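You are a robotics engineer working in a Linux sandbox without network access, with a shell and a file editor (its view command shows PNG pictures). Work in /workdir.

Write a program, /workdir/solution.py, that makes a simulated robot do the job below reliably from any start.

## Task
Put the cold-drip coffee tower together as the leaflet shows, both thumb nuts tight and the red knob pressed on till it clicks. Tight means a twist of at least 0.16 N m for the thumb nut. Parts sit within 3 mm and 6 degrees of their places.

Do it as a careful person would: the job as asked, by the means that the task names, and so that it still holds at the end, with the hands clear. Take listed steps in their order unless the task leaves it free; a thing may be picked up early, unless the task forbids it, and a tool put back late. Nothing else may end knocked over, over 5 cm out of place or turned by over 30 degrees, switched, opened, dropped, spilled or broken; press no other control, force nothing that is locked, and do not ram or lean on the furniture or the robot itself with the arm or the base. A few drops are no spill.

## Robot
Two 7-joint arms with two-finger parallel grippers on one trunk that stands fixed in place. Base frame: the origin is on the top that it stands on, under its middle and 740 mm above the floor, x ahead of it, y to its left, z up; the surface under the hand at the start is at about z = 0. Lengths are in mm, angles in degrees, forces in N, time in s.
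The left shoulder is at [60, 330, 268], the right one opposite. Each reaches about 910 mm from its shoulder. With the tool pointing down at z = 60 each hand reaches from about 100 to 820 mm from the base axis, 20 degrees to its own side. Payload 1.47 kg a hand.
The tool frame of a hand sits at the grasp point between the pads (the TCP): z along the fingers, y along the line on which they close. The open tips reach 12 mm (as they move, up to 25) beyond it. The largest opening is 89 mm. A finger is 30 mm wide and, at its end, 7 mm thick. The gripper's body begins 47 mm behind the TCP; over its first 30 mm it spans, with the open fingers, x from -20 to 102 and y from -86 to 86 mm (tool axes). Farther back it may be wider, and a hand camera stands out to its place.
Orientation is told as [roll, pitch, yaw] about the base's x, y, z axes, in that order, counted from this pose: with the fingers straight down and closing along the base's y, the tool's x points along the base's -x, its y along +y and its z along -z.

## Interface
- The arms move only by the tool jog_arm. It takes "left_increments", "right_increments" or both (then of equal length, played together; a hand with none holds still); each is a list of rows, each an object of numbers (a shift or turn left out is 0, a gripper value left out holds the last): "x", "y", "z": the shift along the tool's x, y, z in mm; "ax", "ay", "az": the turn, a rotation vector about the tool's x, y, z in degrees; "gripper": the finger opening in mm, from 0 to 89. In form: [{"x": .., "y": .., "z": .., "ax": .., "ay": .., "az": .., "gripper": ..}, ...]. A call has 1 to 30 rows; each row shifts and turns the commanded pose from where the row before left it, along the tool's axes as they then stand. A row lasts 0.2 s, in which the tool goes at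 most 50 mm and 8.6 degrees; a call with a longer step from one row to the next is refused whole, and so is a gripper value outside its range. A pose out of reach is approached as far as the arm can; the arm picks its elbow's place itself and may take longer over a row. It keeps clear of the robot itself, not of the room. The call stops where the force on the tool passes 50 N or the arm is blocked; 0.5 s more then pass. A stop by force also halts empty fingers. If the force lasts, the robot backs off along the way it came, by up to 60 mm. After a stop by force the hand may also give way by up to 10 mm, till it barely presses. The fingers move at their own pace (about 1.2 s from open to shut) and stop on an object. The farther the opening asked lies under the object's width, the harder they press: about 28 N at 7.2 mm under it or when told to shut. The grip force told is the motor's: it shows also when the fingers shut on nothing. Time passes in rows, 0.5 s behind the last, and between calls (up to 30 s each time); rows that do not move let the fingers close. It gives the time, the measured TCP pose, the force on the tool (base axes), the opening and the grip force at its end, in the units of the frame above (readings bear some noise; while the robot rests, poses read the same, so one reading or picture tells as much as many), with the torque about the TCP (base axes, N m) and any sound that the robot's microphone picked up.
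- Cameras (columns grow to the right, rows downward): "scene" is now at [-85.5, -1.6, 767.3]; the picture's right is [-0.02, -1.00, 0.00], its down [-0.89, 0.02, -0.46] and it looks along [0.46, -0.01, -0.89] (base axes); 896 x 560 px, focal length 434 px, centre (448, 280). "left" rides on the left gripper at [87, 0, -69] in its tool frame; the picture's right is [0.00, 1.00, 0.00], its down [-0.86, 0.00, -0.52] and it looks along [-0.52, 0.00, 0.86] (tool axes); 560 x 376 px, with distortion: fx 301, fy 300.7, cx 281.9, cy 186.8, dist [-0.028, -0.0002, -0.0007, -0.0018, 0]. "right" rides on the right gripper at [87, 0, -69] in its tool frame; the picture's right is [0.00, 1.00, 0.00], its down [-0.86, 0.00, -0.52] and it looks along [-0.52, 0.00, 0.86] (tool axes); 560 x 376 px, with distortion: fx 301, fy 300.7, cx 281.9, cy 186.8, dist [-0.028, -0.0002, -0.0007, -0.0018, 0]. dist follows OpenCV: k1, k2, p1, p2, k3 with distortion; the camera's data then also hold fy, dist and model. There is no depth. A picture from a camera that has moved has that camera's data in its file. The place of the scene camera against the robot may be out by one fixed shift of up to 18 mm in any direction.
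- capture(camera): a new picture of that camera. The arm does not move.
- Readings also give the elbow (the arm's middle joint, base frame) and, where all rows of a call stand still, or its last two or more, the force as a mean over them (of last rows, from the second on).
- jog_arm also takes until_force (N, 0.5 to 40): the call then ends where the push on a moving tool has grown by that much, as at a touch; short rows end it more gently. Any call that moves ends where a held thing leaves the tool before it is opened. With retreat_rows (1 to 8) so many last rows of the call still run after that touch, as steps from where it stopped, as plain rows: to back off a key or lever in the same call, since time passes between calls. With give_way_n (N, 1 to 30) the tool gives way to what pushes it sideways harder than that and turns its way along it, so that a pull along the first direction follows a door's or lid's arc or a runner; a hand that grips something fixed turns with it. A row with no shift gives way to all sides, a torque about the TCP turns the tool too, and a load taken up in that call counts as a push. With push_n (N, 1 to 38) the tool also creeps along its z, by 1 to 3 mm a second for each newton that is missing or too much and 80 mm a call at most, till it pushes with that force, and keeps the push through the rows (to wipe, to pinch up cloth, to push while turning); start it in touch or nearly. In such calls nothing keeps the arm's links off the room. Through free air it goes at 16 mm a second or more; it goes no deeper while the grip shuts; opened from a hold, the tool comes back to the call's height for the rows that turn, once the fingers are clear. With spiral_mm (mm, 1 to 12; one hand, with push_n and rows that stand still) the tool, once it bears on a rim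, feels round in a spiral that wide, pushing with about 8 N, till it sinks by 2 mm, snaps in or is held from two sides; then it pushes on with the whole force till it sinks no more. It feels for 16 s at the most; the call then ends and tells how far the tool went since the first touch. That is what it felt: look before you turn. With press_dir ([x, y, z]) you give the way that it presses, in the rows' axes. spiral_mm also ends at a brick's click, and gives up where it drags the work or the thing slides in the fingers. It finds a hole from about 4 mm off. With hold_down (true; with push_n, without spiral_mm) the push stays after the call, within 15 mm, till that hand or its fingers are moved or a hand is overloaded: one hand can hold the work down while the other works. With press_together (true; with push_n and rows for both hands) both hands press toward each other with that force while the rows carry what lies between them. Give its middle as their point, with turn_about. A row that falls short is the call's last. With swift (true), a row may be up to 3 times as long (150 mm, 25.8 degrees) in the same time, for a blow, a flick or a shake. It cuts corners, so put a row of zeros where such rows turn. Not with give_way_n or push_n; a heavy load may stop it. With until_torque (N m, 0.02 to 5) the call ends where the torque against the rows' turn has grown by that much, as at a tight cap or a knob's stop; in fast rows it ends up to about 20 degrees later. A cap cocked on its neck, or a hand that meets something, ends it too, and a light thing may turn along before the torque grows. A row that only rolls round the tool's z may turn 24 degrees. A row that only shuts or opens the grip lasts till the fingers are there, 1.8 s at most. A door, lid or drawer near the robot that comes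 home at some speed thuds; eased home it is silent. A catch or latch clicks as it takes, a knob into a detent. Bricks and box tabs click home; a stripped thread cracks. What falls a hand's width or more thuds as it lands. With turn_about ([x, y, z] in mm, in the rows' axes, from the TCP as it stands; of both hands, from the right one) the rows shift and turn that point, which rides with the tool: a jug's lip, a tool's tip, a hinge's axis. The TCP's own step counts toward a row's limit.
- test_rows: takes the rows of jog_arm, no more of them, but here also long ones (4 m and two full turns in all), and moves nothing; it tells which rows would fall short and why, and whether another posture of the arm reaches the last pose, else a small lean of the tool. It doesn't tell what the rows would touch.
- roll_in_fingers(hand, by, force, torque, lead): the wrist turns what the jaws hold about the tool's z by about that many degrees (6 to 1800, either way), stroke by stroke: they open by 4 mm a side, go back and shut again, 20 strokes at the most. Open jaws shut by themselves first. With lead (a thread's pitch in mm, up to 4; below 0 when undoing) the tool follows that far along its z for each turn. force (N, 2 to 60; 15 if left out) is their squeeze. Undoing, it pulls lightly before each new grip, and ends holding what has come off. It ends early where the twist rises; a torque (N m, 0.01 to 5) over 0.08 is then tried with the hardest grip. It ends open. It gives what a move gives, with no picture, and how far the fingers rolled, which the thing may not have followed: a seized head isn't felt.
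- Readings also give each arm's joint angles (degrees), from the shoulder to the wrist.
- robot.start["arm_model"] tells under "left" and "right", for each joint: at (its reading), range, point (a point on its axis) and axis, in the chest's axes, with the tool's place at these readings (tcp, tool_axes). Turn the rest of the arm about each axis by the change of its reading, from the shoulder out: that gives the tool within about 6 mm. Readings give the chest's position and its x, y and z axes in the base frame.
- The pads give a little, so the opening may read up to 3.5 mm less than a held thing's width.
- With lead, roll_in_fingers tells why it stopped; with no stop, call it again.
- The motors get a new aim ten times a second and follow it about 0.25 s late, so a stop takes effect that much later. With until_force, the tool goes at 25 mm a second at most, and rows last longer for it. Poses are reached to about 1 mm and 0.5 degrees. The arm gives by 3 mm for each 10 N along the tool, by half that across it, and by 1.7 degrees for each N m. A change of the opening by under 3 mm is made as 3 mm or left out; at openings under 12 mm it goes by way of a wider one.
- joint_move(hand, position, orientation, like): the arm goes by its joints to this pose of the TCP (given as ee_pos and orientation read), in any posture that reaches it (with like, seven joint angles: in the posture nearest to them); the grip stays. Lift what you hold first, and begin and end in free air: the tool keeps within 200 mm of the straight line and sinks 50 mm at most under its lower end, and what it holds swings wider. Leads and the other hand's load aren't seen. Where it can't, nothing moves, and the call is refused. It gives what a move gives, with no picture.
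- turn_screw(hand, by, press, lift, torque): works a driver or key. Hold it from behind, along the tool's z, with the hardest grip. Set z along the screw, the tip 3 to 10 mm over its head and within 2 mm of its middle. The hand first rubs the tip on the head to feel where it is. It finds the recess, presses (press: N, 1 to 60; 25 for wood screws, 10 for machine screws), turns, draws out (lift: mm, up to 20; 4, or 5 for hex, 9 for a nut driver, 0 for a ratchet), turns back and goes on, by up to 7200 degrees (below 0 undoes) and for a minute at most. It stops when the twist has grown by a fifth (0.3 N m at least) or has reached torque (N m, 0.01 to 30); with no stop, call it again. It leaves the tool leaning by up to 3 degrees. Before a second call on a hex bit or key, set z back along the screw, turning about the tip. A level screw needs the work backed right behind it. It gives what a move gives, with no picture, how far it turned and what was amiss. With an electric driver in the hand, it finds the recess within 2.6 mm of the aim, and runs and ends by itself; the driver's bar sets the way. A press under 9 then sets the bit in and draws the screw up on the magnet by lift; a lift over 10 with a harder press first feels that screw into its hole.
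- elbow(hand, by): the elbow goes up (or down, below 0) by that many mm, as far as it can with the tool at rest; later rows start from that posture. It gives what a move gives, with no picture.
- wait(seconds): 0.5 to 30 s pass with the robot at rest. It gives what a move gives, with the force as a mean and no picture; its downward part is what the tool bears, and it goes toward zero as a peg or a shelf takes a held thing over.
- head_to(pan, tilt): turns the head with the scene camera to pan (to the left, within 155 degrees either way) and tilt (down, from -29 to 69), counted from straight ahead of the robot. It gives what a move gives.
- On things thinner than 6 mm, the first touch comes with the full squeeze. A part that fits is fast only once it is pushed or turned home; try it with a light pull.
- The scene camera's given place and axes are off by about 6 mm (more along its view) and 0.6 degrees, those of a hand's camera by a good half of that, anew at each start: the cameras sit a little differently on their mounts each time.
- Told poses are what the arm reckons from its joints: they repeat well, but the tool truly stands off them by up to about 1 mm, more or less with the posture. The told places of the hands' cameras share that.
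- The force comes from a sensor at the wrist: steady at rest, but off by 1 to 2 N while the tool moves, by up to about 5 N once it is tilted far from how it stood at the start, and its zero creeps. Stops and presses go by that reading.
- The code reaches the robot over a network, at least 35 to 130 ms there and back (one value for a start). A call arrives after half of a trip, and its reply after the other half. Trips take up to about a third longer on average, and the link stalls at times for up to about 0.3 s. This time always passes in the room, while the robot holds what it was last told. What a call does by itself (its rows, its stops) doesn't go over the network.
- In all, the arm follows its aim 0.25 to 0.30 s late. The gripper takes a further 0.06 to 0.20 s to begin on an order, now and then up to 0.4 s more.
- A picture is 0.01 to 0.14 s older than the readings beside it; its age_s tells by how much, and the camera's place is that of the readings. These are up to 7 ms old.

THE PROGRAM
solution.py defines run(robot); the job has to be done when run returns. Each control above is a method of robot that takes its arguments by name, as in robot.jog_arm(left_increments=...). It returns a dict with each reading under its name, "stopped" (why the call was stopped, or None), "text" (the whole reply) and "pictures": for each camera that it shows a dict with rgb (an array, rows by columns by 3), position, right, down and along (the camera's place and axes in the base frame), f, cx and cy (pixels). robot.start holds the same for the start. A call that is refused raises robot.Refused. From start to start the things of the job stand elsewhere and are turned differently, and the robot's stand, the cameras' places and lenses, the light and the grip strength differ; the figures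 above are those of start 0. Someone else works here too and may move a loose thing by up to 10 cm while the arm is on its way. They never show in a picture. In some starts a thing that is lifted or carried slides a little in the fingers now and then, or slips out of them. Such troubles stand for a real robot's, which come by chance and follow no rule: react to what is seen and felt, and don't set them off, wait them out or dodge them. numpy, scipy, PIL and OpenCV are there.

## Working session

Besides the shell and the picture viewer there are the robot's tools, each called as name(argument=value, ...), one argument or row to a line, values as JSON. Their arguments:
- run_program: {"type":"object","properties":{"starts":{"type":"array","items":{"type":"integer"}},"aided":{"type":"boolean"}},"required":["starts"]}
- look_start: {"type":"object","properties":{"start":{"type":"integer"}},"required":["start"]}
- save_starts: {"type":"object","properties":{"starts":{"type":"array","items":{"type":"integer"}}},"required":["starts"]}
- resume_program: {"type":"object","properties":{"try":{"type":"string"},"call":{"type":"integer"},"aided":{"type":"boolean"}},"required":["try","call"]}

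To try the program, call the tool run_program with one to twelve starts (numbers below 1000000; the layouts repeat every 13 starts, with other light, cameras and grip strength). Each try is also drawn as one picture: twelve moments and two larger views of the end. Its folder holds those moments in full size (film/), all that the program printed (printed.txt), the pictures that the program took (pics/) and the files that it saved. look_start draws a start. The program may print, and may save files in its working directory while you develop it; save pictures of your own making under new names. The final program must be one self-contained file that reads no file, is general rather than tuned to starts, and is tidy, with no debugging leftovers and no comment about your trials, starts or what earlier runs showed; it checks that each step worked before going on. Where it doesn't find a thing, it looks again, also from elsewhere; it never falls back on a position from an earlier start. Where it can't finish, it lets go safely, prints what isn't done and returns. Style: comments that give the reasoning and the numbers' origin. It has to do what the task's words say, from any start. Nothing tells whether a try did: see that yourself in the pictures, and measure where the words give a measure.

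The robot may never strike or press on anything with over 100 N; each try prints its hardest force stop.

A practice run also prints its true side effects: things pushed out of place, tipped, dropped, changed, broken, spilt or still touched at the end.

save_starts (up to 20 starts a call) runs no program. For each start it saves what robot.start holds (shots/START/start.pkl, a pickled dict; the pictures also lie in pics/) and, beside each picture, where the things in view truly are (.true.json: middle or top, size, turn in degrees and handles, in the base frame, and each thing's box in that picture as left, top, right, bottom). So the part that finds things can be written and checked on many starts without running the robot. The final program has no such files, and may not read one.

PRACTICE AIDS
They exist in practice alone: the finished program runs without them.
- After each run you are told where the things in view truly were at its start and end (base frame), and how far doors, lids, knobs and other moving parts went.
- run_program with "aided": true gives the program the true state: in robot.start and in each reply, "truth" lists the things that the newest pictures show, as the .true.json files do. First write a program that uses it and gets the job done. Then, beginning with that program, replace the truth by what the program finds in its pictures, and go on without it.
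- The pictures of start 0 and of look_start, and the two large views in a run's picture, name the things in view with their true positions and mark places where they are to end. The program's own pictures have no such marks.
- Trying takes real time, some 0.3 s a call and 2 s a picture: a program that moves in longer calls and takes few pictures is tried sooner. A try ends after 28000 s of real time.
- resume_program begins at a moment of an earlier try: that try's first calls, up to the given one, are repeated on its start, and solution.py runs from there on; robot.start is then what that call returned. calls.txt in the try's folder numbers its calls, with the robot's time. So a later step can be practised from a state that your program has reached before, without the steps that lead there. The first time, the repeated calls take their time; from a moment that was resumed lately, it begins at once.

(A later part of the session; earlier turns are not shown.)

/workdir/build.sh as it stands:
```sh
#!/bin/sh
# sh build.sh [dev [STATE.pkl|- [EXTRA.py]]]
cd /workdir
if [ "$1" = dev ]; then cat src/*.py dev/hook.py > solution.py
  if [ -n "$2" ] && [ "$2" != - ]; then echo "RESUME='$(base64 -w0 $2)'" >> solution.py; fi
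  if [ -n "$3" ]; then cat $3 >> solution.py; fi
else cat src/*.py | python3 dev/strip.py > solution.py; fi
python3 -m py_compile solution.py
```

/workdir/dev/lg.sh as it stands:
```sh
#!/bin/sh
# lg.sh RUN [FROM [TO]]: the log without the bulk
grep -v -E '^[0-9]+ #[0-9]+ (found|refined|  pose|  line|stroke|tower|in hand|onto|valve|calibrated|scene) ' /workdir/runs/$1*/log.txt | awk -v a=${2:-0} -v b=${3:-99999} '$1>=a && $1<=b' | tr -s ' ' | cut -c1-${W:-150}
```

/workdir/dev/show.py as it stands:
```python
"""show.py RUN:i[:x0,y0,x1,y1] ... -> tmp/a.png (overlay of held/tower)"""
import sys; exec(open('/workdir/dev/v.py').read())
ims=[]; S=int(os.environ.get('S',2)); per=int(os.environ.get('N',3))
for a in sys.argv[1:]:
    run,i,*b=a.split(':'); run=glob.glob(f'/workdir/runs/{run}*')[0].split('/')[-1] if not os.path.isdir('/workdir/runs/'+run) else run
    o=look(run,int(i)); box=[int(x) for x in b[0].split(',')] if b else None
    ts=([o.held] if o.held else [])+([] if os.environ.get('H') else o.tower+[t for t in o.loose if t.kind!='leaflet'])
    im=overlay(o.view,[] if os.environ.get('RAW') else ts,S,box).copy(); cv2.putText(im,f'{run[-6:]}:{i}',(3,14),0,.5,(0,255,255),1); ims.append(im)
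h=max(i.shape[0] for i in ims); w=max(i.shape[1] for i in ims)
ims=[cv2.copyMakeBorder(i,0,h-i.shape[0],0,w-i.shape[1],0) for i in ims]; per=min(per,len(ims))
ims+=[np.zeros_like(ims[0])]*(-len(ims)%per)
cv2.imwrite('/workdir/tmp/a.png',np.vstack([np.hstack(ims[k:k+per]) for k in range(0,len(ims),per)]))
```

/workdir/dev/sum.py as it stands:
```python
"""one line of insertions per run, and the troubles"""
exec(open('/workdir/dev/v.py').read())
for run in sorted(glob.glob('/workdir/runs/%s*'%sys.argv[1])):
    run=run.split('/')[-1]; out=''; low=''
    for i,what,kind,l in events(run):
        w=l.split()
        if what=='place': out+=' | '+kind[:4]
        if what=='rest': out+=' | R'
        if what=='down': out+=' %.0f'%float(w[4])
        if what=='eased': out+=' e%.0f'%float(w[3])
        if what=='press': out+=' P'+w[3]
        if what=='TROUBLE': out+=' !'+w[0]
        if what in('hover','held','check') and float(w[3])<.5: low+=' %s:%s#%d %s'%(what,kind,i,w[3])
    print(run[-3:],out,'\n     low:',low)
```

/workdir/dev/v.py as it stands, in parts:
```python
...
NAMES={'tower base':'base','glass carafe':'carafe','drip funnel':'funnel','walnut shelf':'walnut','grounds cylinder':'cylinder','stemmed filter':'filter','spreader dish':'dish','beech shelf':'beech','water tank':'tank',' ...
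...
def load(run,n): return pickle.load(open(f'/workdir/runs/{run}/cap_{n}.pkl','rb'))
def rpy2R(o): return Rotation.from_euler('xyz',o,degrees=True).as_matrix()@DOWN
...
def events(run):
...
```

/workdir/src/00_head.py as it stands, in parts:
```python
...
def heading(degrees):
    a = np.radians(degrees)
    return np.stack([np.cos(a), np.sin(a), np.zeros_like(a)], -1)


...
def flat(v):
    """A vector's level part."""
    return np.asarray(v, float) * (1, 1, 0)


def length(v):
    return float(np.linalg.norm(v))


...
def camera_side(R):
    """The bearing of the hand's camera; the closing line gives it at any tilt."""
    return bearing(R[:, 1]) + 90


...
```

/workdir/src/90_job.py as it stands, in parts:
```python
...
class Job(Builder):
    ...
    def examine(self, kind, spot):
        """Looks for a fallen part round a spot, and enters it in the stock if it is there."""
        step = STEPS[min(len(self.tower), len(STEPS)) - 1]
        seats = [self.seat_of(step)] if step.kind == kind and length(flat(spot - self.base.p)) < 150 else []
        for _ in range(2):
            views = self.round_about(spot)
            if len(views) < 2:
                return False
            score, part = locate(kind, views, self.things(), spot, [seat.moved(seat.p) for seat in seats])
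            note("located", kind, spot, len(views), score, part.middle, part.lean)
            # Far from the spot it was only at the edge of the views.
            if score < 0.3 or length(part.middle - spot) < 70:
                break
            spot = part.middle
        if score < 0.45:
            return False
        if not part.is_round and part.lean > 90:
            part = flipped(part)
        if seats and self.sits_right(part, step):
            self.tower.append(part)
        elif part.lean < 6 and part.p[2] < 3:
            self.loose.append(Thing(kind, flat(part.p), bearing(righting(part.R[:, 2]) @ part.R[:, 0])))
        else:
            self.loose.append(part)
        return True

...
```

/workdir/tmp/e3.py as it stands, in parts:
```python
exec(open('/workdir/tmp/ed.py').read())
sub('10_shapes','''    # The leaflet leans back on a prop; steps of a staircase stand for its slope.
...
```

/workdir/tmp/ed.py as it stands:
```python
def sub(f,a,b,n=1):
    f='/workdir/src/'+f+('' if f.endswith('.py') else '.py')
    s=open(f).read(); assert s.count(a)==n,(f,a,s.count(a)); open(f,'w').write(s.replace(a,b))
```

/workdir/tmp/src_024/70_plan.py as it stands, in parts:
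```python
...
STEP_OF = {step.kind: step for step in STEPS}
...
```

```bash
cd /workdir; V=1 python3 dev/t_locs.py 4 | tr -s ' ' | head -12; grep -h -E '^(4|36) ' tmp/l0.txt; ls -d runs/*156; grep located runs/018_start156/log.txt | tr -s ' '; RAW=1 S=1 N=3 python3 dev/show.py 018_start156:72 018_start156:73 018_start156:74 018_start156:75
```

```text
4 156 75 filter 0.41 [61.7  31.13 34.38] lean 171 az -147 | true ([104.0, 59.0, 30.0], 65, 135.0) 21s
36 174 180 valve 0.34 [320.12 213.56 188.  ] lean 84 az 95 | true ([340.0, 190.0, 232.0], 0, -76.0) 26s
runs/018_start156
233 #33 located funnel [ 309.84 -119.98 20. ] 5 1.0058876 [312.41 -88.97 8.67] 3.42
316 #41 located cylinder [249.91 240.3 20. ] 5 0.634101 [230.35 235.93 26.1 ] 80.96
411 #50 located cylinder [250.6 240.4 20. ] 5 0.57114816 [249.07 239.15 25.23] 79.89
574 #66 located carafe [220.09 240.36 20. ] 5 0.5277014 [247.52 278.77 32.59] 0.89
681 #75 located filter [159.65 90.37 20. ] 5 0.63117063 [103.44 58.67 31.08] 64.89Traceback (most recent call last):
    return bound(*args, **kwds)
numpy._core._exceptions._UFuncOutputCastingError: Cannot cast ufunc 'multiply' output from dtype('float64') to dtype('bool') with casting rule 'same_kind'

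During handling of the above exception, another exception occurred:

Traceback (most recent call last):
  File "/workdir/dev/t_locs.py", line 19, in <module>
    s,t=locate(kind,[x.view for x in os_],known,spot,[])
        ~~~~~~^^^^^^^^^^^^^^^^^^^^^^^^^^^^^^^^^^^^^^^^^^
  File "/workdir/src/35_locate.py", line 157, in locate
    best = max(judged(poses + [flipped(t) for t in poses if t.is_round]), key=first)
  File "/workdir/src/35_locate.py", line 153, in judged
    note("  pose", found, colour, thing.middle, thing.lean, can_stay(thing, known))
    ~~~~^^^^^^^^^^^^^^^^^^^^^^^^^^^^^^^^^^^^^^^^^^^^^^^^^^^^^^^^^^^^^^^^^^^^^^^^^^^
  File "/workdir/dev/t_locs.py", line 5, in note
    if V: print('     ',*[np.round(x,2) if not isinstance(x,str) else x for x in a])
                          ~~~~~~~~^^^^^
numpy._core._exceptions._UFuncOutputCastingError: Cannot cast ufunc 'multiply' output from dtype('float64') to dtype('bool') with casting rule 'same_kind'
```

View /workdir/tmp/a.png

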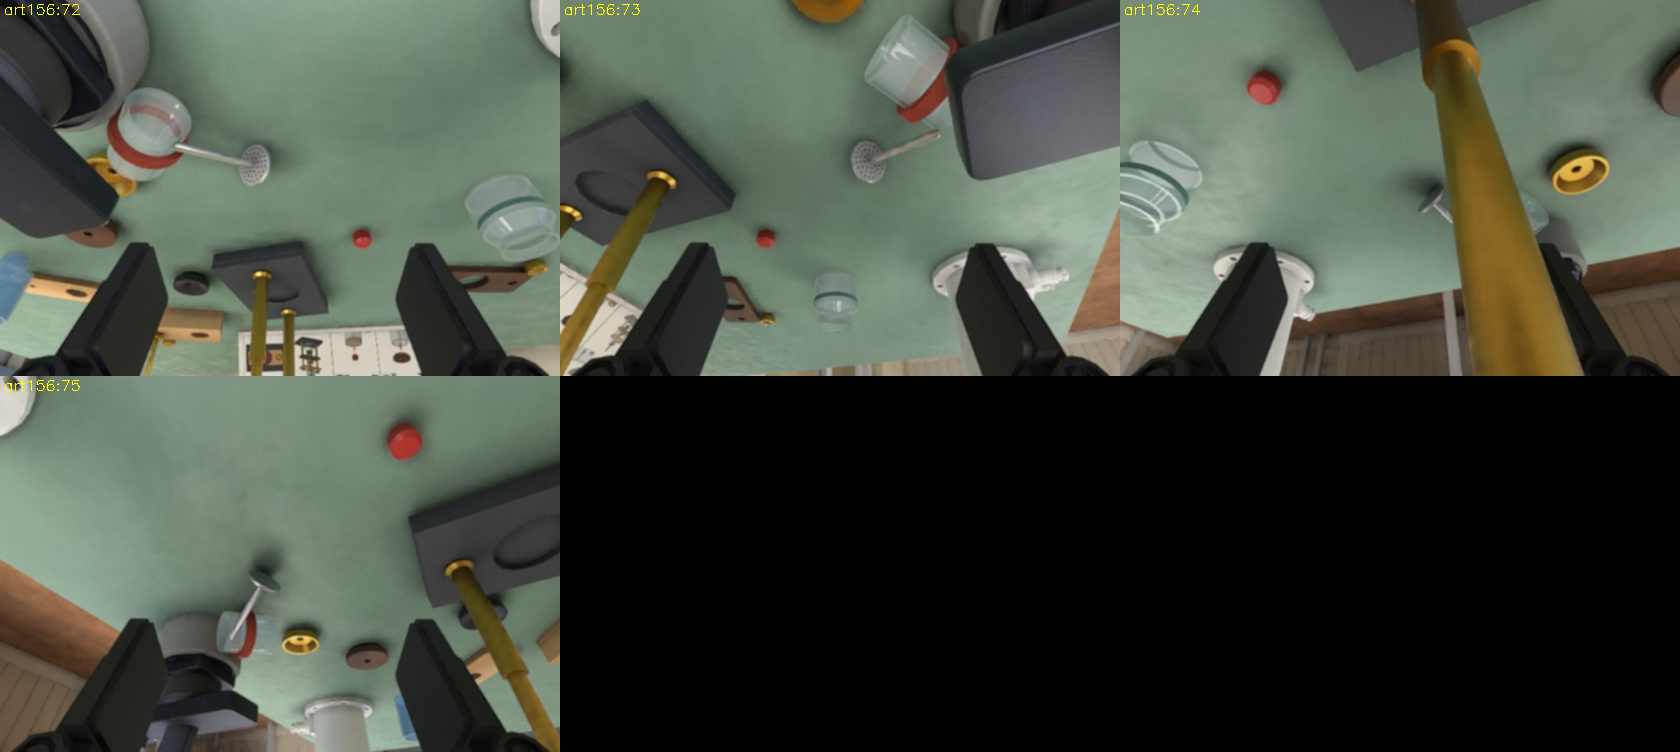

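```bash
cd /workdir; cat > tmp/e4.py <<'E'
exec(open('/workdir/tmp/ed.py').read())
sub('90_job','''        if score < 0.45:
            return False
''','''        # Chance edges give up to 0.55; only the faint glass parts score as low as that by right.
        if score < (0.45 if kind in ("carafe", "cylinder") else 0.6):
            return False
''')
E
python3 tmp/e4.py; sed -i "s/np.round(x,2) if not isinstance(x,str) else x/np.round(x,2) if not isinstance(x,(str,bool,np.bool_)) else x/" dev/t_locs.py; sh build.sh dev;  rm -rf tmp/src_025; cp -r src tmp/src_025; python3 dev/sum.py 024 | cut -c1-220
```

```text
225  | cara 0 !331 | funn -0 | R 1 | waln 1 | cyli 27 e-1 | filt !663 !785 | R !928 !977 !1103 !1585 
     low:  held:filter#97 0.44
227  | cara 3 e-1 | funn -0 | waln 77 1 | cyli 27 e-1 | filt -0 | dish 0 | beec 1 | nut 4 e-0 | nut 0 | tank 0 | valv -0 | R -1 | lid 0 | knob -0 P18 P28 
     low: 
244  !230 | cara 4 e-0 | funn -1 !513 | R 1 !661 | waln 1 | cyli 26 e-1 | R -0 | filt -0 | dish -0 | R 0 | beec 0 | nut 3 e0 | nut 3 e0 | tank 0 | valv -0 | lid 0 | knob -0 P18 P28 
     low: 
245  | R 1 !298 | R 1 | cara 5 e0 | funn -1 | waln 1 | R 0 | cyli -0 | filt 0 | R 0 | dish -0 | beec 1 | nut 1 | nut 1 | tank 1 | valv -0 | lid 0 | knob -0 P18 P28 
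     low:  held:carafe#34 0.48 held:knob#158 0.49
246  | R -0 | cara 4 e0 | R -1 | funn -0 | waln 1 | cyli 27 e-1 | filt 0 | dish -0 | beec 1 | nut 5 1 | nut 1 | tank 1 | valv -0 | lid !1252 | lid -0 | R -0 | knob -0 P18 
     low:  held:carafe#26 0.49
247  | cara 4 e-0 | funn -1 | waln 76 1 | cyli 27 e-1 | R -0 | filt -0 | dish 0 | beec 1 | nut 5 1 | nut 0 | tank 1 | valv 0 | lid 0 | knob -1 P18 
     low:  held:lid#102 0.45 held:knob#108 0.44
248  | cara 4 e-1 | funn -1 | waln 1 | cyli -1 | filt -0 | dish -0 | beec 1 | nut 3 e0 | R 0 | nut 1 | tank 0 | valv -0 | lid -0 | R -0 | knob -0 P18 P28 
     low: 
249  !181 | R 0 | cara 3 e-0 | funn -1 | waln 76 77 0 | cyli 28 e-1 | filt 0 | dish -0 | R 0 | beec 1 !884 | R 0 | R -3 | nut 4 e0 | nut 4 e0 | tank 0 | valv 1 | R -0 | lid -0 | knob -0 P18 
     low:  held:knob#152 0.40
```

run_program(
  starts=[225,250,251,252,253,254,255,256],
  aided=true,
)

```text
start 225: the program ran to its end; ended at 1571 s after 803 calls; force stops 0; side effects: none; picture: runs/025_start225/film.png
truly, at the start (base frame, mm): tower base middle [220.0, 86.0, 109.0], turned -6.0 degrees; glass carafe middle [299.0, 416.0, 31.0], turned -19.0 degrees; drip funnel middle [385.0, 87.0, 9.0], turned -88.0 degrees; walnut shelf middle [247.0, 260.0, 5.0], turned -86.0 degrees; grounds cylinder middle [248.0, -28.0, 29.0], turned -25.0 degrees; stemmed filter middle [406.0, 279.0, 36.0], turned -65.0 degrees; spreader dish middle [39.0, -117.0, 8.0], turned 175.0 degrees; beech shelf middle [194.0, -142.0, 5.0], turned -173.0 degrees; water tank middle [227.0, -116.0, 49.0], turned 71.0 degrees; drip valve middle [334.0, -170.0, 60.0], turned -90.0 degrees; tank lid middle [248.0, -238.0, 8.0], turned -175.0 degrees;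 thumb nut middle [402.0, -71.0, 9.0], turned 7.0 degrees; thumb nut middle [165.0, 252.0, 9.0], turned -124.0 degrees; valve knob middle [161.0, -23.0, 8.0], turned -106.0 degrees; draining holder middle [333.0, -130.0, 16.0], turned -90.0 degrees; leaflet middle [602.0, -50.0, 133.0], turned -82.0 degrees
truly, at the end (base frame, mm): tower base middle [220.0, 85.0, 109.0], turned -6.0 degrees; glass carafe middle [221.0, 85.0, 47.0], turned -75.0 degrees; drip funnel middle [221.0, 85.0, 80.0], turned -108.0 degrees; walnut shelf middle [220.0, 85.0, 123.0], turned -5.0 degrees; grounds cylinder middle [220.0, 85.0, 127.0], turned -18.0 degrees; stemmed filter middle [221.0, 85.0, 138.0], turned -110.0 degrees; spreader dish middle [221.0, 85.0, 158.0], turned 133.0 degrees; beech shelf middle [221.0, 86.0, 201.0], turned 174.0 degrees; water tank middle [221.0, 86.0, 225.0], turned 81.0 degrees; drip valve middle [221.0, 86.0, 232.0], turned -50.0 degrees; tank lid middle [221.0, 86.0, 265.0], turned -137.0 degrees; thumb nut middle [278.0, 80.0, 215.0], turned 11.0 degrees; thumb nut middle [162.0, 91.0, 215.0], turned 165.0 degrees; valve knob middle [221.0, 86.0, 284.0], turned -157.0 degrees
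At the walnut: the walnut slipped out of the fingers.
The tower is built, both nuts are tight and the knob has clicked.

start 250: the program ran to its end; ended at 1299 s after 669 calls; force stops 0; side effects: none; picture: runs/025_start250/film.png
truly, at the start (base frame, mm): tower base middle [500.0, 71.0, 109.0], turned 55.0 degrees; glass carafe middle [317.0, 186.0, 31.0], turned -153.0 degrees; drip funnel middle [625.0, -135.0, 9.0], turned 82.0 degrees; walnut shelf middle [265.0, -24.0, 5.0], turned -3.0 degrees; grounds cylinder middle [151.0, 60.0, 29.0], turned -113.0 degrees; stemmed filter middle [278.0, -247.0, 36.0], turned 18.0 degrees; spreader dish middle [257.0, 96.0, 8.0], turned 149.0 degrees; beech shelf middle [492.0, -144.0, 5.0], turned -161.0 degrees; water tank middle [777.0, 20.0, 39.0], turned 75.0 degrees; drip valve middle [714.0, 137.0, 60.0], turned -5.0 degrees; tank lid middle [715.0, -79.0, 8.0], turned 116.0 degrees; thumb nut middle [631.0, 6.0, 9.0], turned -94.0 degrees; thumb nut middle [294.0, -113.0, 9.0], turned -120.0 degrees; valve knob middle [618.0, -78.0, 8.0], turned 83.0 degrees; leaflet middle [431.0, 357.0, 133.0], turned -3.0 degrees; draining holder middle [675.0, 140.0, 16.0], turned -5.0 degrees
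truly, at the end (base frame, mm): tower base middle [500.0, 71.0, 109.0], turned 55.0 degrees; glass carafe middle [501.0, 71.0, 47.0], turned -104.0 degrees; drip funnel middle [502.0, 72.0, 80.0], turned 52.0 degrees; walnut shelf middle [500.0, 71.0, 123.0], turned 55.0 degrees; grounds cylinder middle [501.0, 71.0, 127.0], turned -153.0 degrees; spreader dish middle [501.0, 71.0, 158.0], turned 119.0 degrees; beech shelf middle [500.0, 70.0, 201.0], turned -125.0 degrees; water tank middle [500.0, 70.0, 225.0], turned 66.0 degrees; drip valve middle [500.0, 70.0, 232.0], turned -15.0 degrees; tank lid middle [501.0, 70.0, 265.0], turned 140.0 degrees; thumb nut middle [467.0, 23.0, 215.0], turned -115.0 degrees; thumb nut middle [534.0, 118.0, 215.0], turned -123.0 degrees; valve knob middle [500.0, 70.0, 284.0], turned 103.0 degrees
At the nut: the fingers didn't close on the nut.
The tower is built, both nuts are tight and the knob has clicked.

start 251: the program ran to its end; ended at 1498 s after 792 calls; force stops 0; side effects: none; picture: runs/025_start251/film.png
truly, at the start (base frame, mm): tower base middle [220.0, 86.0, 109.0], turned -6.0 degrees; glass carafe middle [299.0, 416.0, 31.0], turned -19.0 degrees; drip funnel middle [385.0, 87.0, 9.0], turned -88.0 degrees; walnut shelf middle [247.0, 260.0, 5.0], turned -86.0 degrees; grounds cylinder middle [248.0, -28.0, 29.0], turned -25.0 degrees; stemmed filter middle [406.0, 279.0, 36.0], turned -65.0 degrees; spreader dish middle [39.0, -117.0, 8.0], turned 175.0 degrees; beech shelf middle [194.0, -142.0, 5.0], turned -173.0 degrees; water tank middle [227.0, -116.0, 49.0], turned 71.0 degrees; drip valve middle [334.0, -170.0, 60.0], turned -90.0 degrees; tank lid middle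 [248.0, -238.0, 8.0], turned -175.0 degrees; thumb nut middle [402.0, -71.0, 9.0], turned 7.0 degrees; thumb nut middle [165.0, 252.0, 9.0], turned -124.0 degrees; valve knob middle [161.0, -23.0, 8.0], turned -106.0 degrees; leaflet middle [602.0, -50.0, 133.0], turned -82.0 degrees; draining holder middle [333.0, -130.0, 16.0], turned -90.0 degrees
truly, at the end (base frame, mm): tower base middle [220.0, 85.0, 109.0], turned -6.0 degrees; glass carafe middle [220.0, 84.0, 47.0], turned -79.0 degrees; drip funnel middle [221.0, 84.0, 80.0], turned -88.0 degrees; walnut shelf middle [220.0, 86.0, 123.0], turned -6.0 degrees; grounds cylinder middle [221.0, 85.0, 127.0], turned -16.0 degrees; stemmed filter middle [222.0, 85.0, 138.0], turned -115.0 degrees; spreader dish middle [222.0, 85.0, 158.0], turned 135.0 degrees; beech shelf middle [220.0, 86.0, 201.0], turned 174.0 degrees; water tank middle [220.0, 85.0, 225.0], turned 81.0 degrees; drip valve middle [221.0, 86.0, 232.0], turned -49.0 degrees; tank lid middle [221.0, 86.0, 265.0], turned -138.0 degrees; thumb nut middle [278.0, 80.0, 215.0], turned 9.0 degrees; thumb nut middle [162.0, 91.0, 215.0], turned 166.0 degrees; valve knob middle [221.0, 86.0, 284.0], turned -157.0 degrees
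At the walnut: the fingers didn't close on the walnut.
The tower is built, both nuts are tight and the knob has clicked.

start 252: the program ran to its end; ended at 2401 s after 1131 calls; force stops 0; side effects: none; picture: runs/025_start252/film.png
truly, at the start (base frame, mm): tower base middle [340.0, 189.0, 109.0], turned -88.0 degrees; drip funnel middle [225.0, 271.0, 9.0], turned 179.0 degrees; walnut shelf middle [464.0, 215.0, 5.0], turned 104.0 degrees; grounds cylinder middle [489.0, 489.0, 29.0], turned -30.0 degrees; stemmed filter middle [370.0, 462.0, 36.0], turned -168.0 degrees; spreader dish middle [288.0, 372.0, 8.0], turned -132.0 degrees; beech shelf middle [287.0, -55.0, 5.0], turned -78.0 degrees; water tank middle [364.0, 364.0, 39.0], turned -112.0 degrees; drip valve middle [388.0, -30.0, 60.0], turned -92.0 degrees; tank lid middle [134.0, -65.0, 8.0], turned -25.0 degrees; thumb nut middle [459.0, 97.0, 9.0], turned 6.0 degrees; thumb nut middle [147.0, 233.0, 9.0], turned -125.0 degrees; valve knob middle [57.0, 129.0, 8.0], turned -98.0 degrees; draining holder middle [389.0, 10.0, 16.0], turned -92.0 degrees; leaflet middle [659.0, 146.0, 133.0], turned -82.0 degrees
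truly, at the end (base frame, mm): tower base middle [341.0, 188.0, 109.0], turned -88.0 degrees; glass carafe middle [341.0, 189.0, 47.0], turned -153.0 degrees; drip funnel middle [342.0, 190.0, 80.0], turned 100.0 degrees; walnut shelf middle [341.0, 188.0, 123.0], turned 92.0 degrees; grounds cylinder middle [342.0, 188.0, 127.0], turned -89.0 degrees; stemmed filter middle [343.0, 187.0, 138.0], turned 143.0 degrees; spreader dish middle [343.0, 188.0, 158.0], turned -56.0 degrees; beech shelf middle [342.0, 188.0, 201.0], turned -88.0 degrees; water tank middle [342.0, 188.0, 225.0], turned -152.0 degrees; drip valve middle [343.0, 188.0, 232.0], turned -66.0 degrees; tank lid middle [343.0, 188.0, 265.0], turned 28.0 degrees; thumb nut middle [343.0, 130.0, 215.0], turned -1.0 degrees; thumb nut middle [338.0, 246.0, 215.0], turned -84.0 degrees; valve knob middle [343.0, 188.0, 284.0], turned -59.0 degrees
At the dish: the dish slipped out of the fingers.
At the dish: the hand met something on its way to the dish.
At the dish: the hand met something on its way to the dish.
At the nut: the nut slipped out of the fingers.
At the valve: the valve slipped out of the fingers.
At the lid: the lid slipped out of the fingers.
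The tower is built, both nuts are tight and the knob has clicked.

start 253: the program ran to its end; ended at 1296 s after 670 calls; force stops 0; side effects: none; picture: runs/025_start253/film.png
truly, at the start (base frame, mm): tower base middle [324.0, -57.0, 109.0], turned -90.0 degrees; glass carafe middle [148.0, 113.0, 31.0], turned 1.0 degrees; drip funnel middle [179.0, -4.0, 9.0], turned 138.0 degrees; walnut shelf middle [463.0, 201.0, 5.0], turned -104.0 degrees; grounds cylinder middle [427.0, 65.0, 29.0], turned -97.0 degrees; stemmed filter middle [295.0, 274.0, 36.0], turned -32.0 degrees; spreader dish middle [478.0, -41.0, 8.0], turned 97.0 degrees; beech shelf middle [302.0, -237.0, 5.0], turned -88.0 degrees; water tank middle [461.0, -186.0, 39.0], turned 159.0 degrees; drip valve middle [380.0, -271.0, 60.0], turned -89.0 degrees; tank lid middle [190.0, -352.0, 8.0], turned -164.0 degrees; thumb nut middle [347.0, -361.0, 9.0], turned -74.0 degrees; thumb nut middle [180.0, -227.0, 9.0], turned 125.0 degrees; valve knob middle [57.0, -76.0, 8.0], turned -73.0 degrees; draining holder middle [380.0, -231.0, 16.0], turned -89.0 degrees; leaflet middle [645.0, -101.0, 133.0], turned -83.0 degrees
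truly, at the end (base frame, mm): tower base middle [324.0, -57.0, 109.0], turned -90.0 degrees; glass carafe middle [325.0, -56.0, 47.0], turned 92.0 degrees; drip funnel middle [325.0, -55.0, 80.0], turned 128.0 degrees; walnut shelf middle [324.0, -56.0, 123.0], turned -90.0 degrees; grounds cylinder middle [325.0, -57.0, 127.0], turned -116.0 degrees; stemmed filter middle [326.0, -57.0, 138.0], turned -81.0 degrees; spreader dish middle [326.0, -57.0, 158.0], turned -3.0 degrees; beech shelf middle [325.0, -57.0, 201.0], turned -89.0 degrees; water tank middle [325.0, -56.0, 225.0], turned -171.0 degrees; drip valve middle [325.0, -56.0, 232.0], turned -50.0 degrees; tank lid middle [325.0, -56.0, 265.0], turned -164.0 degrees; thumb nut middle [324.0, 1.0, 215.0], turned -31.0 degrees; thumb nut middle [325.0, -115.0, 215.0], turned 100.0 degrees; valve knob middle [325.0, -56.0, 284.0], turned 27.0 degrees
The tower is built, both nuts are tight and the knob has clicked.

start 254: the program ran to its end; ended at 1243 s after 643 calls; force stops 0; side effects: none; picture: runs/025_start254/film.png
truly, at the start (base frame, mm): tower base middle [325.0, 50.0, 109.0], turned -90.0 degrees; glass carafe middle [412.0, 215.0, 31.0], turned -36.0 degrees; drip funnel middle [376.0, 380.0, 9.0], turned 98.0 degrees; walnut shelf middle [295.0, 249.0, 5.0], turned -90.0 degrees; grounds cylinder middle [216.0, 259.0, 29.0], turned 172.0 degrees; stemmed filter middle [453.0, 351.0, 36.0], turned 80.0 degrees; spreader dish middle [67.0, 80.0, 8.0], turned 32.0 degrees; beech shelf middle [210.0, -237.0, 5.0], turned -34.0 degrees; water tank middle [174.0, 100.0, 39.0], turned 136.0 degrees; drip valve middle [368.0, -178.0, 60.0], turned -95.0 degrees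; tank lid middle [458.0, 20.0, 8.0], turned -92.0 degrees; thumb nut middle [197.0, 10.0, 9.0], turned 165.0 degrees; thumb nut middle [244.0, -75.0, 9.0], turned 31.0 degrees; draining holder middle [371.0, -138.0, 16.0], turned -95.0 degrees; leaflet middle [637.0, 37.0, 133.0], turned -97.0 degrees
truly, at the end (base frame, mm): tower base middle [325.0, 50.0, 109.0], turned -90.0 degrees; glass carafe middle [325.0, 49.0, 47.0], turned -36.0 degrees; drip funnel middle [325.0, 49.0, 80.0], turned 28.0 degrees; walnut shelf middle [324.0, 50.0, 123.0], turned -90.0 degrees; grounds cylinder middle [323.0, 49.0, 127.0], turned 111.0 degrees; stemmed filter middle [324.0, 49.0, 138.0], turned 30.0 degrees; spreader dish middle [324.0, 49.0, 158.0], turned 51.0 degrees; beech shelf middle [325.0, 51.0, 201.0], turned 90.0 degrees; water tank middle [325.0, 51.0, 225.0], turned 116.0 degrees; drip valve middle [324.0, 51.0, 232.0], turned -65.0 degrees; tank lid middle [324.0, 51.0, 265.0], turned -70.0 degrees; thumb nut middle [325.0, 108.0, 215.0], turned 141.0 degrees; thumb nut middle [324.0, -8.0, 215.0], turned 35.0 degrees; valve knob middle [324.0, 51.0, 284.0], turned -94.0 degrees
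The tower is built, both nuts are tight and the knob has clicked.

start 255: the program ran to its end; ended at 1321 s after 655 calls; force stops 0; side effects: none; picture: runs/025_start255/film.png
truly, at the start (base frame, mm): tower base middle [317.0, 15.0, 109.0], turned -91.0 degrees; glass carafe middle [452.0, 232.0, 31.0], turned 10.0 degrees; drip funnel middle [209.0, 115.0, 9.0], turned -105.0 degrees; walnut shelf middle [200.0, 277.0, 5.0], turned -89.0 degrees; grounds cylinder middle [462.0, 16.0, 29.0], turned -2.0 degrees; stemmed filter middle [352.0, 183.0, 36.0], turned -5.0 degrees; spreader dish middle [133.0, 15.0, 8.0], turned 138.0 degrees; beech shelf middle [287.0, -189.0, 5.0], turned 104.0 degrees; water tank middle [457.0, -287.0, 39.0], turned -118.0 degrees; drip valve middle [391.0, -209.0, 60.0], turned -91.0 degrees; tank lid middle [145.0, -73.0, 8.0], turned 5.0 degrees; thumb nut middle [140.0, 101.0, 9.0], turned -16.0 degrees; thumb nut middle [43.0, 161.0, 9.0], turned 80.0 degrees; valve knob middle [452.0, 114.0, 8.0], turned 11.0 degrees; draining holder middle [392.0, -169.0, 16.0], turned -91.0 degrees; leaflet middle [638.0, 45.0, 133.0], turned -95.0 degrees
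truly, at the end (base frame, mm): tower base middle [318.0, 15.0, 109.0], turned -91.0 degrees; glass carafe middle [319.0, 14.0, 47.0], turned -40.0 degrees; drip funnel middle [319.0, 13.0, 80.0], turned -115.0 degrees; walnut shelf middle [318.0, 15.0, 123.0], turned -91.0 degrees; grounds cylinder middle [318.0, 15.0, 127.0], turned -12.0 degrees; spreader dish middle [319.0, 15.0, 158.0], turned 148.0 degrees; beech shelf middle [318.0, 15.0, 201.0], turned 89.0 degrees; water tank middle [318.0, 16.0, 225.0], turned -78.0 degrees; drip valve middle [319.0, 16.0, 232.0], turned -61.0 degrees; tank lid middle [319.0, 15.0, 265.0], turned 35.0 degrees; thumb nut middle [317.0, -43.0, 215.0], turned -39.0 degrees; thumb nut middle [319.0, 73.0, 215.0], turned 89.0 degrees; valve knob middle [319.0, 16.0, 284.0], turned -9.0 degrees
The tower is built, both nuts are tight and the knob has clicked.

start 256: the program ran to its end; ended at 1411 s after 728 calls; force stops 0; side effects: none; picture: runs/025_start256/film.png
truly, at the start (base frame, mm): tower base middle [290.0, 0.0, 109.0], turned -75.0 degrees; glass carafe middle [443.0, 50.0, 31.0], turned 20.0 degrees; drip funnel middle [115.0, -44.0, 9.0], turned 168.0 degrees; walnut shelf middle [315.0, 269.0, 5.0], turned 77.0 degrees; grounds cylinder middle [440.0, 208.0, 29.0], turned -143.0 degrees; stemmed filter middle [220.0, 242.0, 36.0], turned -150.0 degrees; spreader dish middle [124.0, 68.0, 8.0], turned -1.0 degrees; beech shelf middle [271.0, -192.0, 5.0], turned -105.0 degrees; water tank middle [121.0, -200.0, 39.0], turned 113.0 degrees; drip valve middle [433.0, -235.0, 60.0], turned -81.0 degrees; tank lid middle [105.0, -147.0, 8.0], turned -138.0 degrees; thumb nut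 middle [351.0, -323.0, 9.0], turned -159.0 degrees; thumb nut middle [117.0, 122.0, 9.0], turned 9.0 degrees; valve knob middle [397.0, -49.0, 8.0], turned 158.0 degrees; leaflet middle [639.0, 82.0, 133.0], turned -95.0 degrees; draining holder middle [427.0, -195.0, 16.0], turned -81.0 degrees
truly, at the end (base frame, mm): tower base middle [288.0, 1.0, 109.0], turned -77.0 degrees; glass carafe middle [289.0, 2.0, 47.0], turned 49.0 degrees; drip funnel middle [289.0, 1.0, 80.0], turned 117.0 degrees; walnut shelf middle [289.0, 1.0, 123.0], turned -77.0 degrees; grounds cylinder middle [289.0, 1.0, 127.0], turned 176.0 degrees; stemmed filter middle [290.0, 1.0, 138.0], turned 180.0 degrees; spreader dish middle [290.0, 1.0, 158.0], turned -12.0 degrees; beech shelf middle [288.0, 1.0, 201.0], turned -77.0 degrees; water tank middle [289.0, 1.0, 225.0], turned 113.0 degrees; drip valve middle [289.0, 2.0, 232.0], turned -31.0 degrees; tank lid middle [289.0, 2.0, 265.0], turned -155.0 degrees; thumb nut middle [275.0, 57.0, 215.0], turned -122.0 degrees; thumb nut middle [302.0, -56.0, 215.0], turned 2.0 degrees; valve knob middle [289.0, 2.0, 284.0], turned 178.0 degrees
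At the cylinder: the fingers didn't close on the cylinder.
The tower is built, both nuts are tight and the knob has clicked.
```

```bash
cd /workdir; cat > tmp/t8.py <<'E'
exec(open('/workdir/dev/v.py').read())
D={}
for r in sorted(glob.glob('/workdir/runs/02[0-5]*')):
    run=r.split('/')[-1]
    for i,ev,kind,l in events(run):
        if ev!='check' or i<0: continue
        d=pickle.load(open(r+'/look_%03d.pkl'%i,'rb')); k=d['tower'][-1][0]
        if k=='nut' or not d['truth']: continue
        T={NAMES.get(t['name']):np.array(t['centre']) for t in d['truth']}
        if k not in T or 'base' not in T: continue
        R=rpy2R(d['state'][d['camera']+'_orientation']); c=camera_side(R)
        off=flat(T[k]-T['base'])
        if length(off)>6: continue
        on=STEP_OF[k].onto; rel=flat(T[k]-T[on]) if on in T else np.full(3,np.nan)
        D.setdefault(k,[]).append(np.r_[off[:2],off@heading(c),off@heading(c+90),rel@heading(c),length(off)])
for k,v in D.items():
    v=np.array(v); print('%-9s n=%d xy'%(k,len(v)),v[:,:2].mean(0),'cam along/across',v[:,2:4].mean(0),'sd',v[:,2:4].std(0),'rel along %.2f'%np.nanmean(v[:,4]),'worst',np.sort(v[:,5])[-4:])
E
python3 tmp/t8.py; sh dev/lg.sh 025_start252 | grep -v -E ' (down|hover|held|check|place|eased|leaflet) ' | awk '/STEP 5 0/{p=1} /STEP 6 0/{p=0} p' | cut -c1-130
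```

```text
719 #67 STEP 5 0
719 #67 plan dish left [ 0. 0. 46. 10. 66.] 9.06 True
747 #70 TROUBLE the dish slipped out of the fingers []
747 #70 STEP 5 1
825 #77 located dish [287.59 372.44 20. ] 5 0.867868 [287.14 344.27 7.29] 0.02
825 #77 plan dish left [-15. 0. 46. 40. 66.] 1.29 True
873 #79 TROUBLE the hand met something on its way to the dish []
873 #79 STEP 5 2
898 #80 base 0.76
987 #93 located dish [286.65 344.43 20. ] 5 0.8417273 [287.19 344.47 7.44] 0.01
987 #93 plan dish left [-15. 0. 46. 40. 66.] 1.70 True
1035 #95 TROUBLE the hand met something on its way to the dish []
1035 #95 STEP 5 3
1061 #96 base 0.76
1150 #109 located dish [286.89 344.59 20. ] 5 0.8858271 [287.41 344.48 7.12] 0.13
1150 #109 plan dish left [ 15. 0. 46. 220. 66.] 0.80 TrueTraceback (most recent call last):
  File "/workdir/tmp/t8.py", line 11, in <module>
    R=rpy2R(d['state'][d['camera']+'_orientation']); c=camera_side(R)
            ~~~~~~~~~~^^^^^^^^^^^^^^^^^^^^^^^^^^^^
KeyError: 'scene_orientation'
```

```bash
cd /workdir; ls; wc -l src/*.py; cat build.sh; cat tmp/t8.py
```

```text
__pycache__
build.sh
dev
pics
runs
shots
solution.py
src
start0
tmp
    96 src/00_head.py
   200 src/10_shapes.py
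   287 src/20_view.py
    93 src/30_search.py
   168 src/35_locate.py
   227 src/40_arm.py
   143 src/50_cell.py
   208 src/60_survey.py
   239 src/70_plan.py
   191 src/75_handle.py
   252 src/80_build.py
   194 src/90_job.py
  2298 total
#!/bin/sh
# sh build.sh [dev [STATE.pkl|- [EXTRA.py]]]
cd /workdir
if [ "$1" = dev ]; then cat src/*.py dev/hook.py > solution.py
  if [ -n "$2" ] && [ "$2" != - ]; then echo "RESUME='$(base64 -w0 $2)'" >> solution.py; fi
  if [ -n "$3" ]; then cat $3 >> solution.py; fi
else cat src/*.py | python3 dev/strip.py > solution.py; fi
python3 -m py_compile solution.py
exec(open('/workdir/dev/v.py').read())
D={}
for r in sorted(glob.glob('/workdir/runs/02[0-5]*')):
    run=r.split('/')[-1]
    for i,ev,kind,l in events(run):
        if ev!='check' or i<0: continue
        d=pickle.load(open(r+'/look_%03d.pkl'%i,'rb')); k=d['tower'][-1][0]
        if k=='nut' or not d['truth']: continue
        T={NAMES.get(t['name']):np.array(t['centre']) for t in d['truth']}
        if k not in T or 'base' not in T: continue
        R=rpy2R(d['state'][d['camera']+'_orientation']); c=camera_side(R)
        off=flat(T[k]-T['base'])
        if length(off)>6: continue
        on=STEP_OF[k].onto; rel=flat(T[k]-T[on]) if on in T else np.full(3,np.nan)
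        D.setdefault(k,[]).append(np.r_[off[:2],off@heading(c),off@heading(c+90),rel@heading(c),length(off)])
for k,v in D.items():
    v=np.array(v); print('%-9s n=%d xy'%(k,len(v)),v[:,:2].mean(0),'cam along/across',v[:,2:4].mean(0),'sd',v[:,2:4].std(0),'rel along %.2f'%np.nanmean(v[:,4]),'worst',np.sort(v[:,5])[-4:])
```

```bash
cd /workdir; sed -i "s/        if k=='nut' or not d\['truth'\]: continue/        if k=='nut' or not d['truth'] or d['camera']=='scene': continue/" tmp/t8.py; timeout 550 python3 tmp/t8.py
```

```text
carafe    n=34 xy [ 0.09 -0.03] cam along/across [0.43 0.05] sd [0.79 0.49] rel along 0.43 worst [1.41 1.41 1.41 1.41]
funnel    n=33 xy [0.42 0.3 ] cam along/across [0.92 0.03] sd [0.88 0.66] rel along 0.67 worst [2.24 2.24 2.24 2.24]
walnut    n=33 xy [ 0.3  -0.09] cam along/across [0.29 0.08] sd [0.45 0.47] rel along 0.29 worst [1.41 1.41 1.41 1.41]
cylinder  n=33 xy [0.15 0.09] cam along/across [0.17 0.12] sd [1.   0.73] rel along 0.35 worst [2.   2.24 2.24 2.24]
filter    n=32 xy [ 0.66 -0.41] cam along/across [ 0.7  -0.09] sd [0.92 0.84] rel along 0.49 worst [2.24 2.24 2.24 3.  ]
dish      n=34 xy [ 1.21 -0.74] cam along/across [ 1.09 -0.5 ] sd [1.23 1.11] rel along 0.92 worst [2.24 2.24 4.12 4.12]
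beech     n=32 xy [0.25 0.  ] cam along/across [ 0.17 -0.08] sd [0.65 0.6 ] rel along 0.17 worst [1.41 1.41 1.41 1.41]
tank      n=31 xy [0.58 0.03] cam along/across [ 0.79 -0.18] sd [0.54 0.6 ] rel along 0.56 worst [1.41 1.41 1.41 2.24]
valve     n=31 xy [0.84 0.32] cam along/across [ 0.83 -0.47] sd [0.69 0.82] rel along 0.30 worst [2.24 2.24 2.24 2.24]
lid       n=31 xy [0.94 0.74] cam along/across [0.69 0.54] sd [0.98 1.08] rel along -0.05 worst [2.24 2.24 2.24 2.83]
knob      n=31 xy [1.   0.74] cam along/across [0.89 0.15] sd [0.94 1.1 ] rel along 0.11 worst [2.24 2.24 2.83 3.  ]
```

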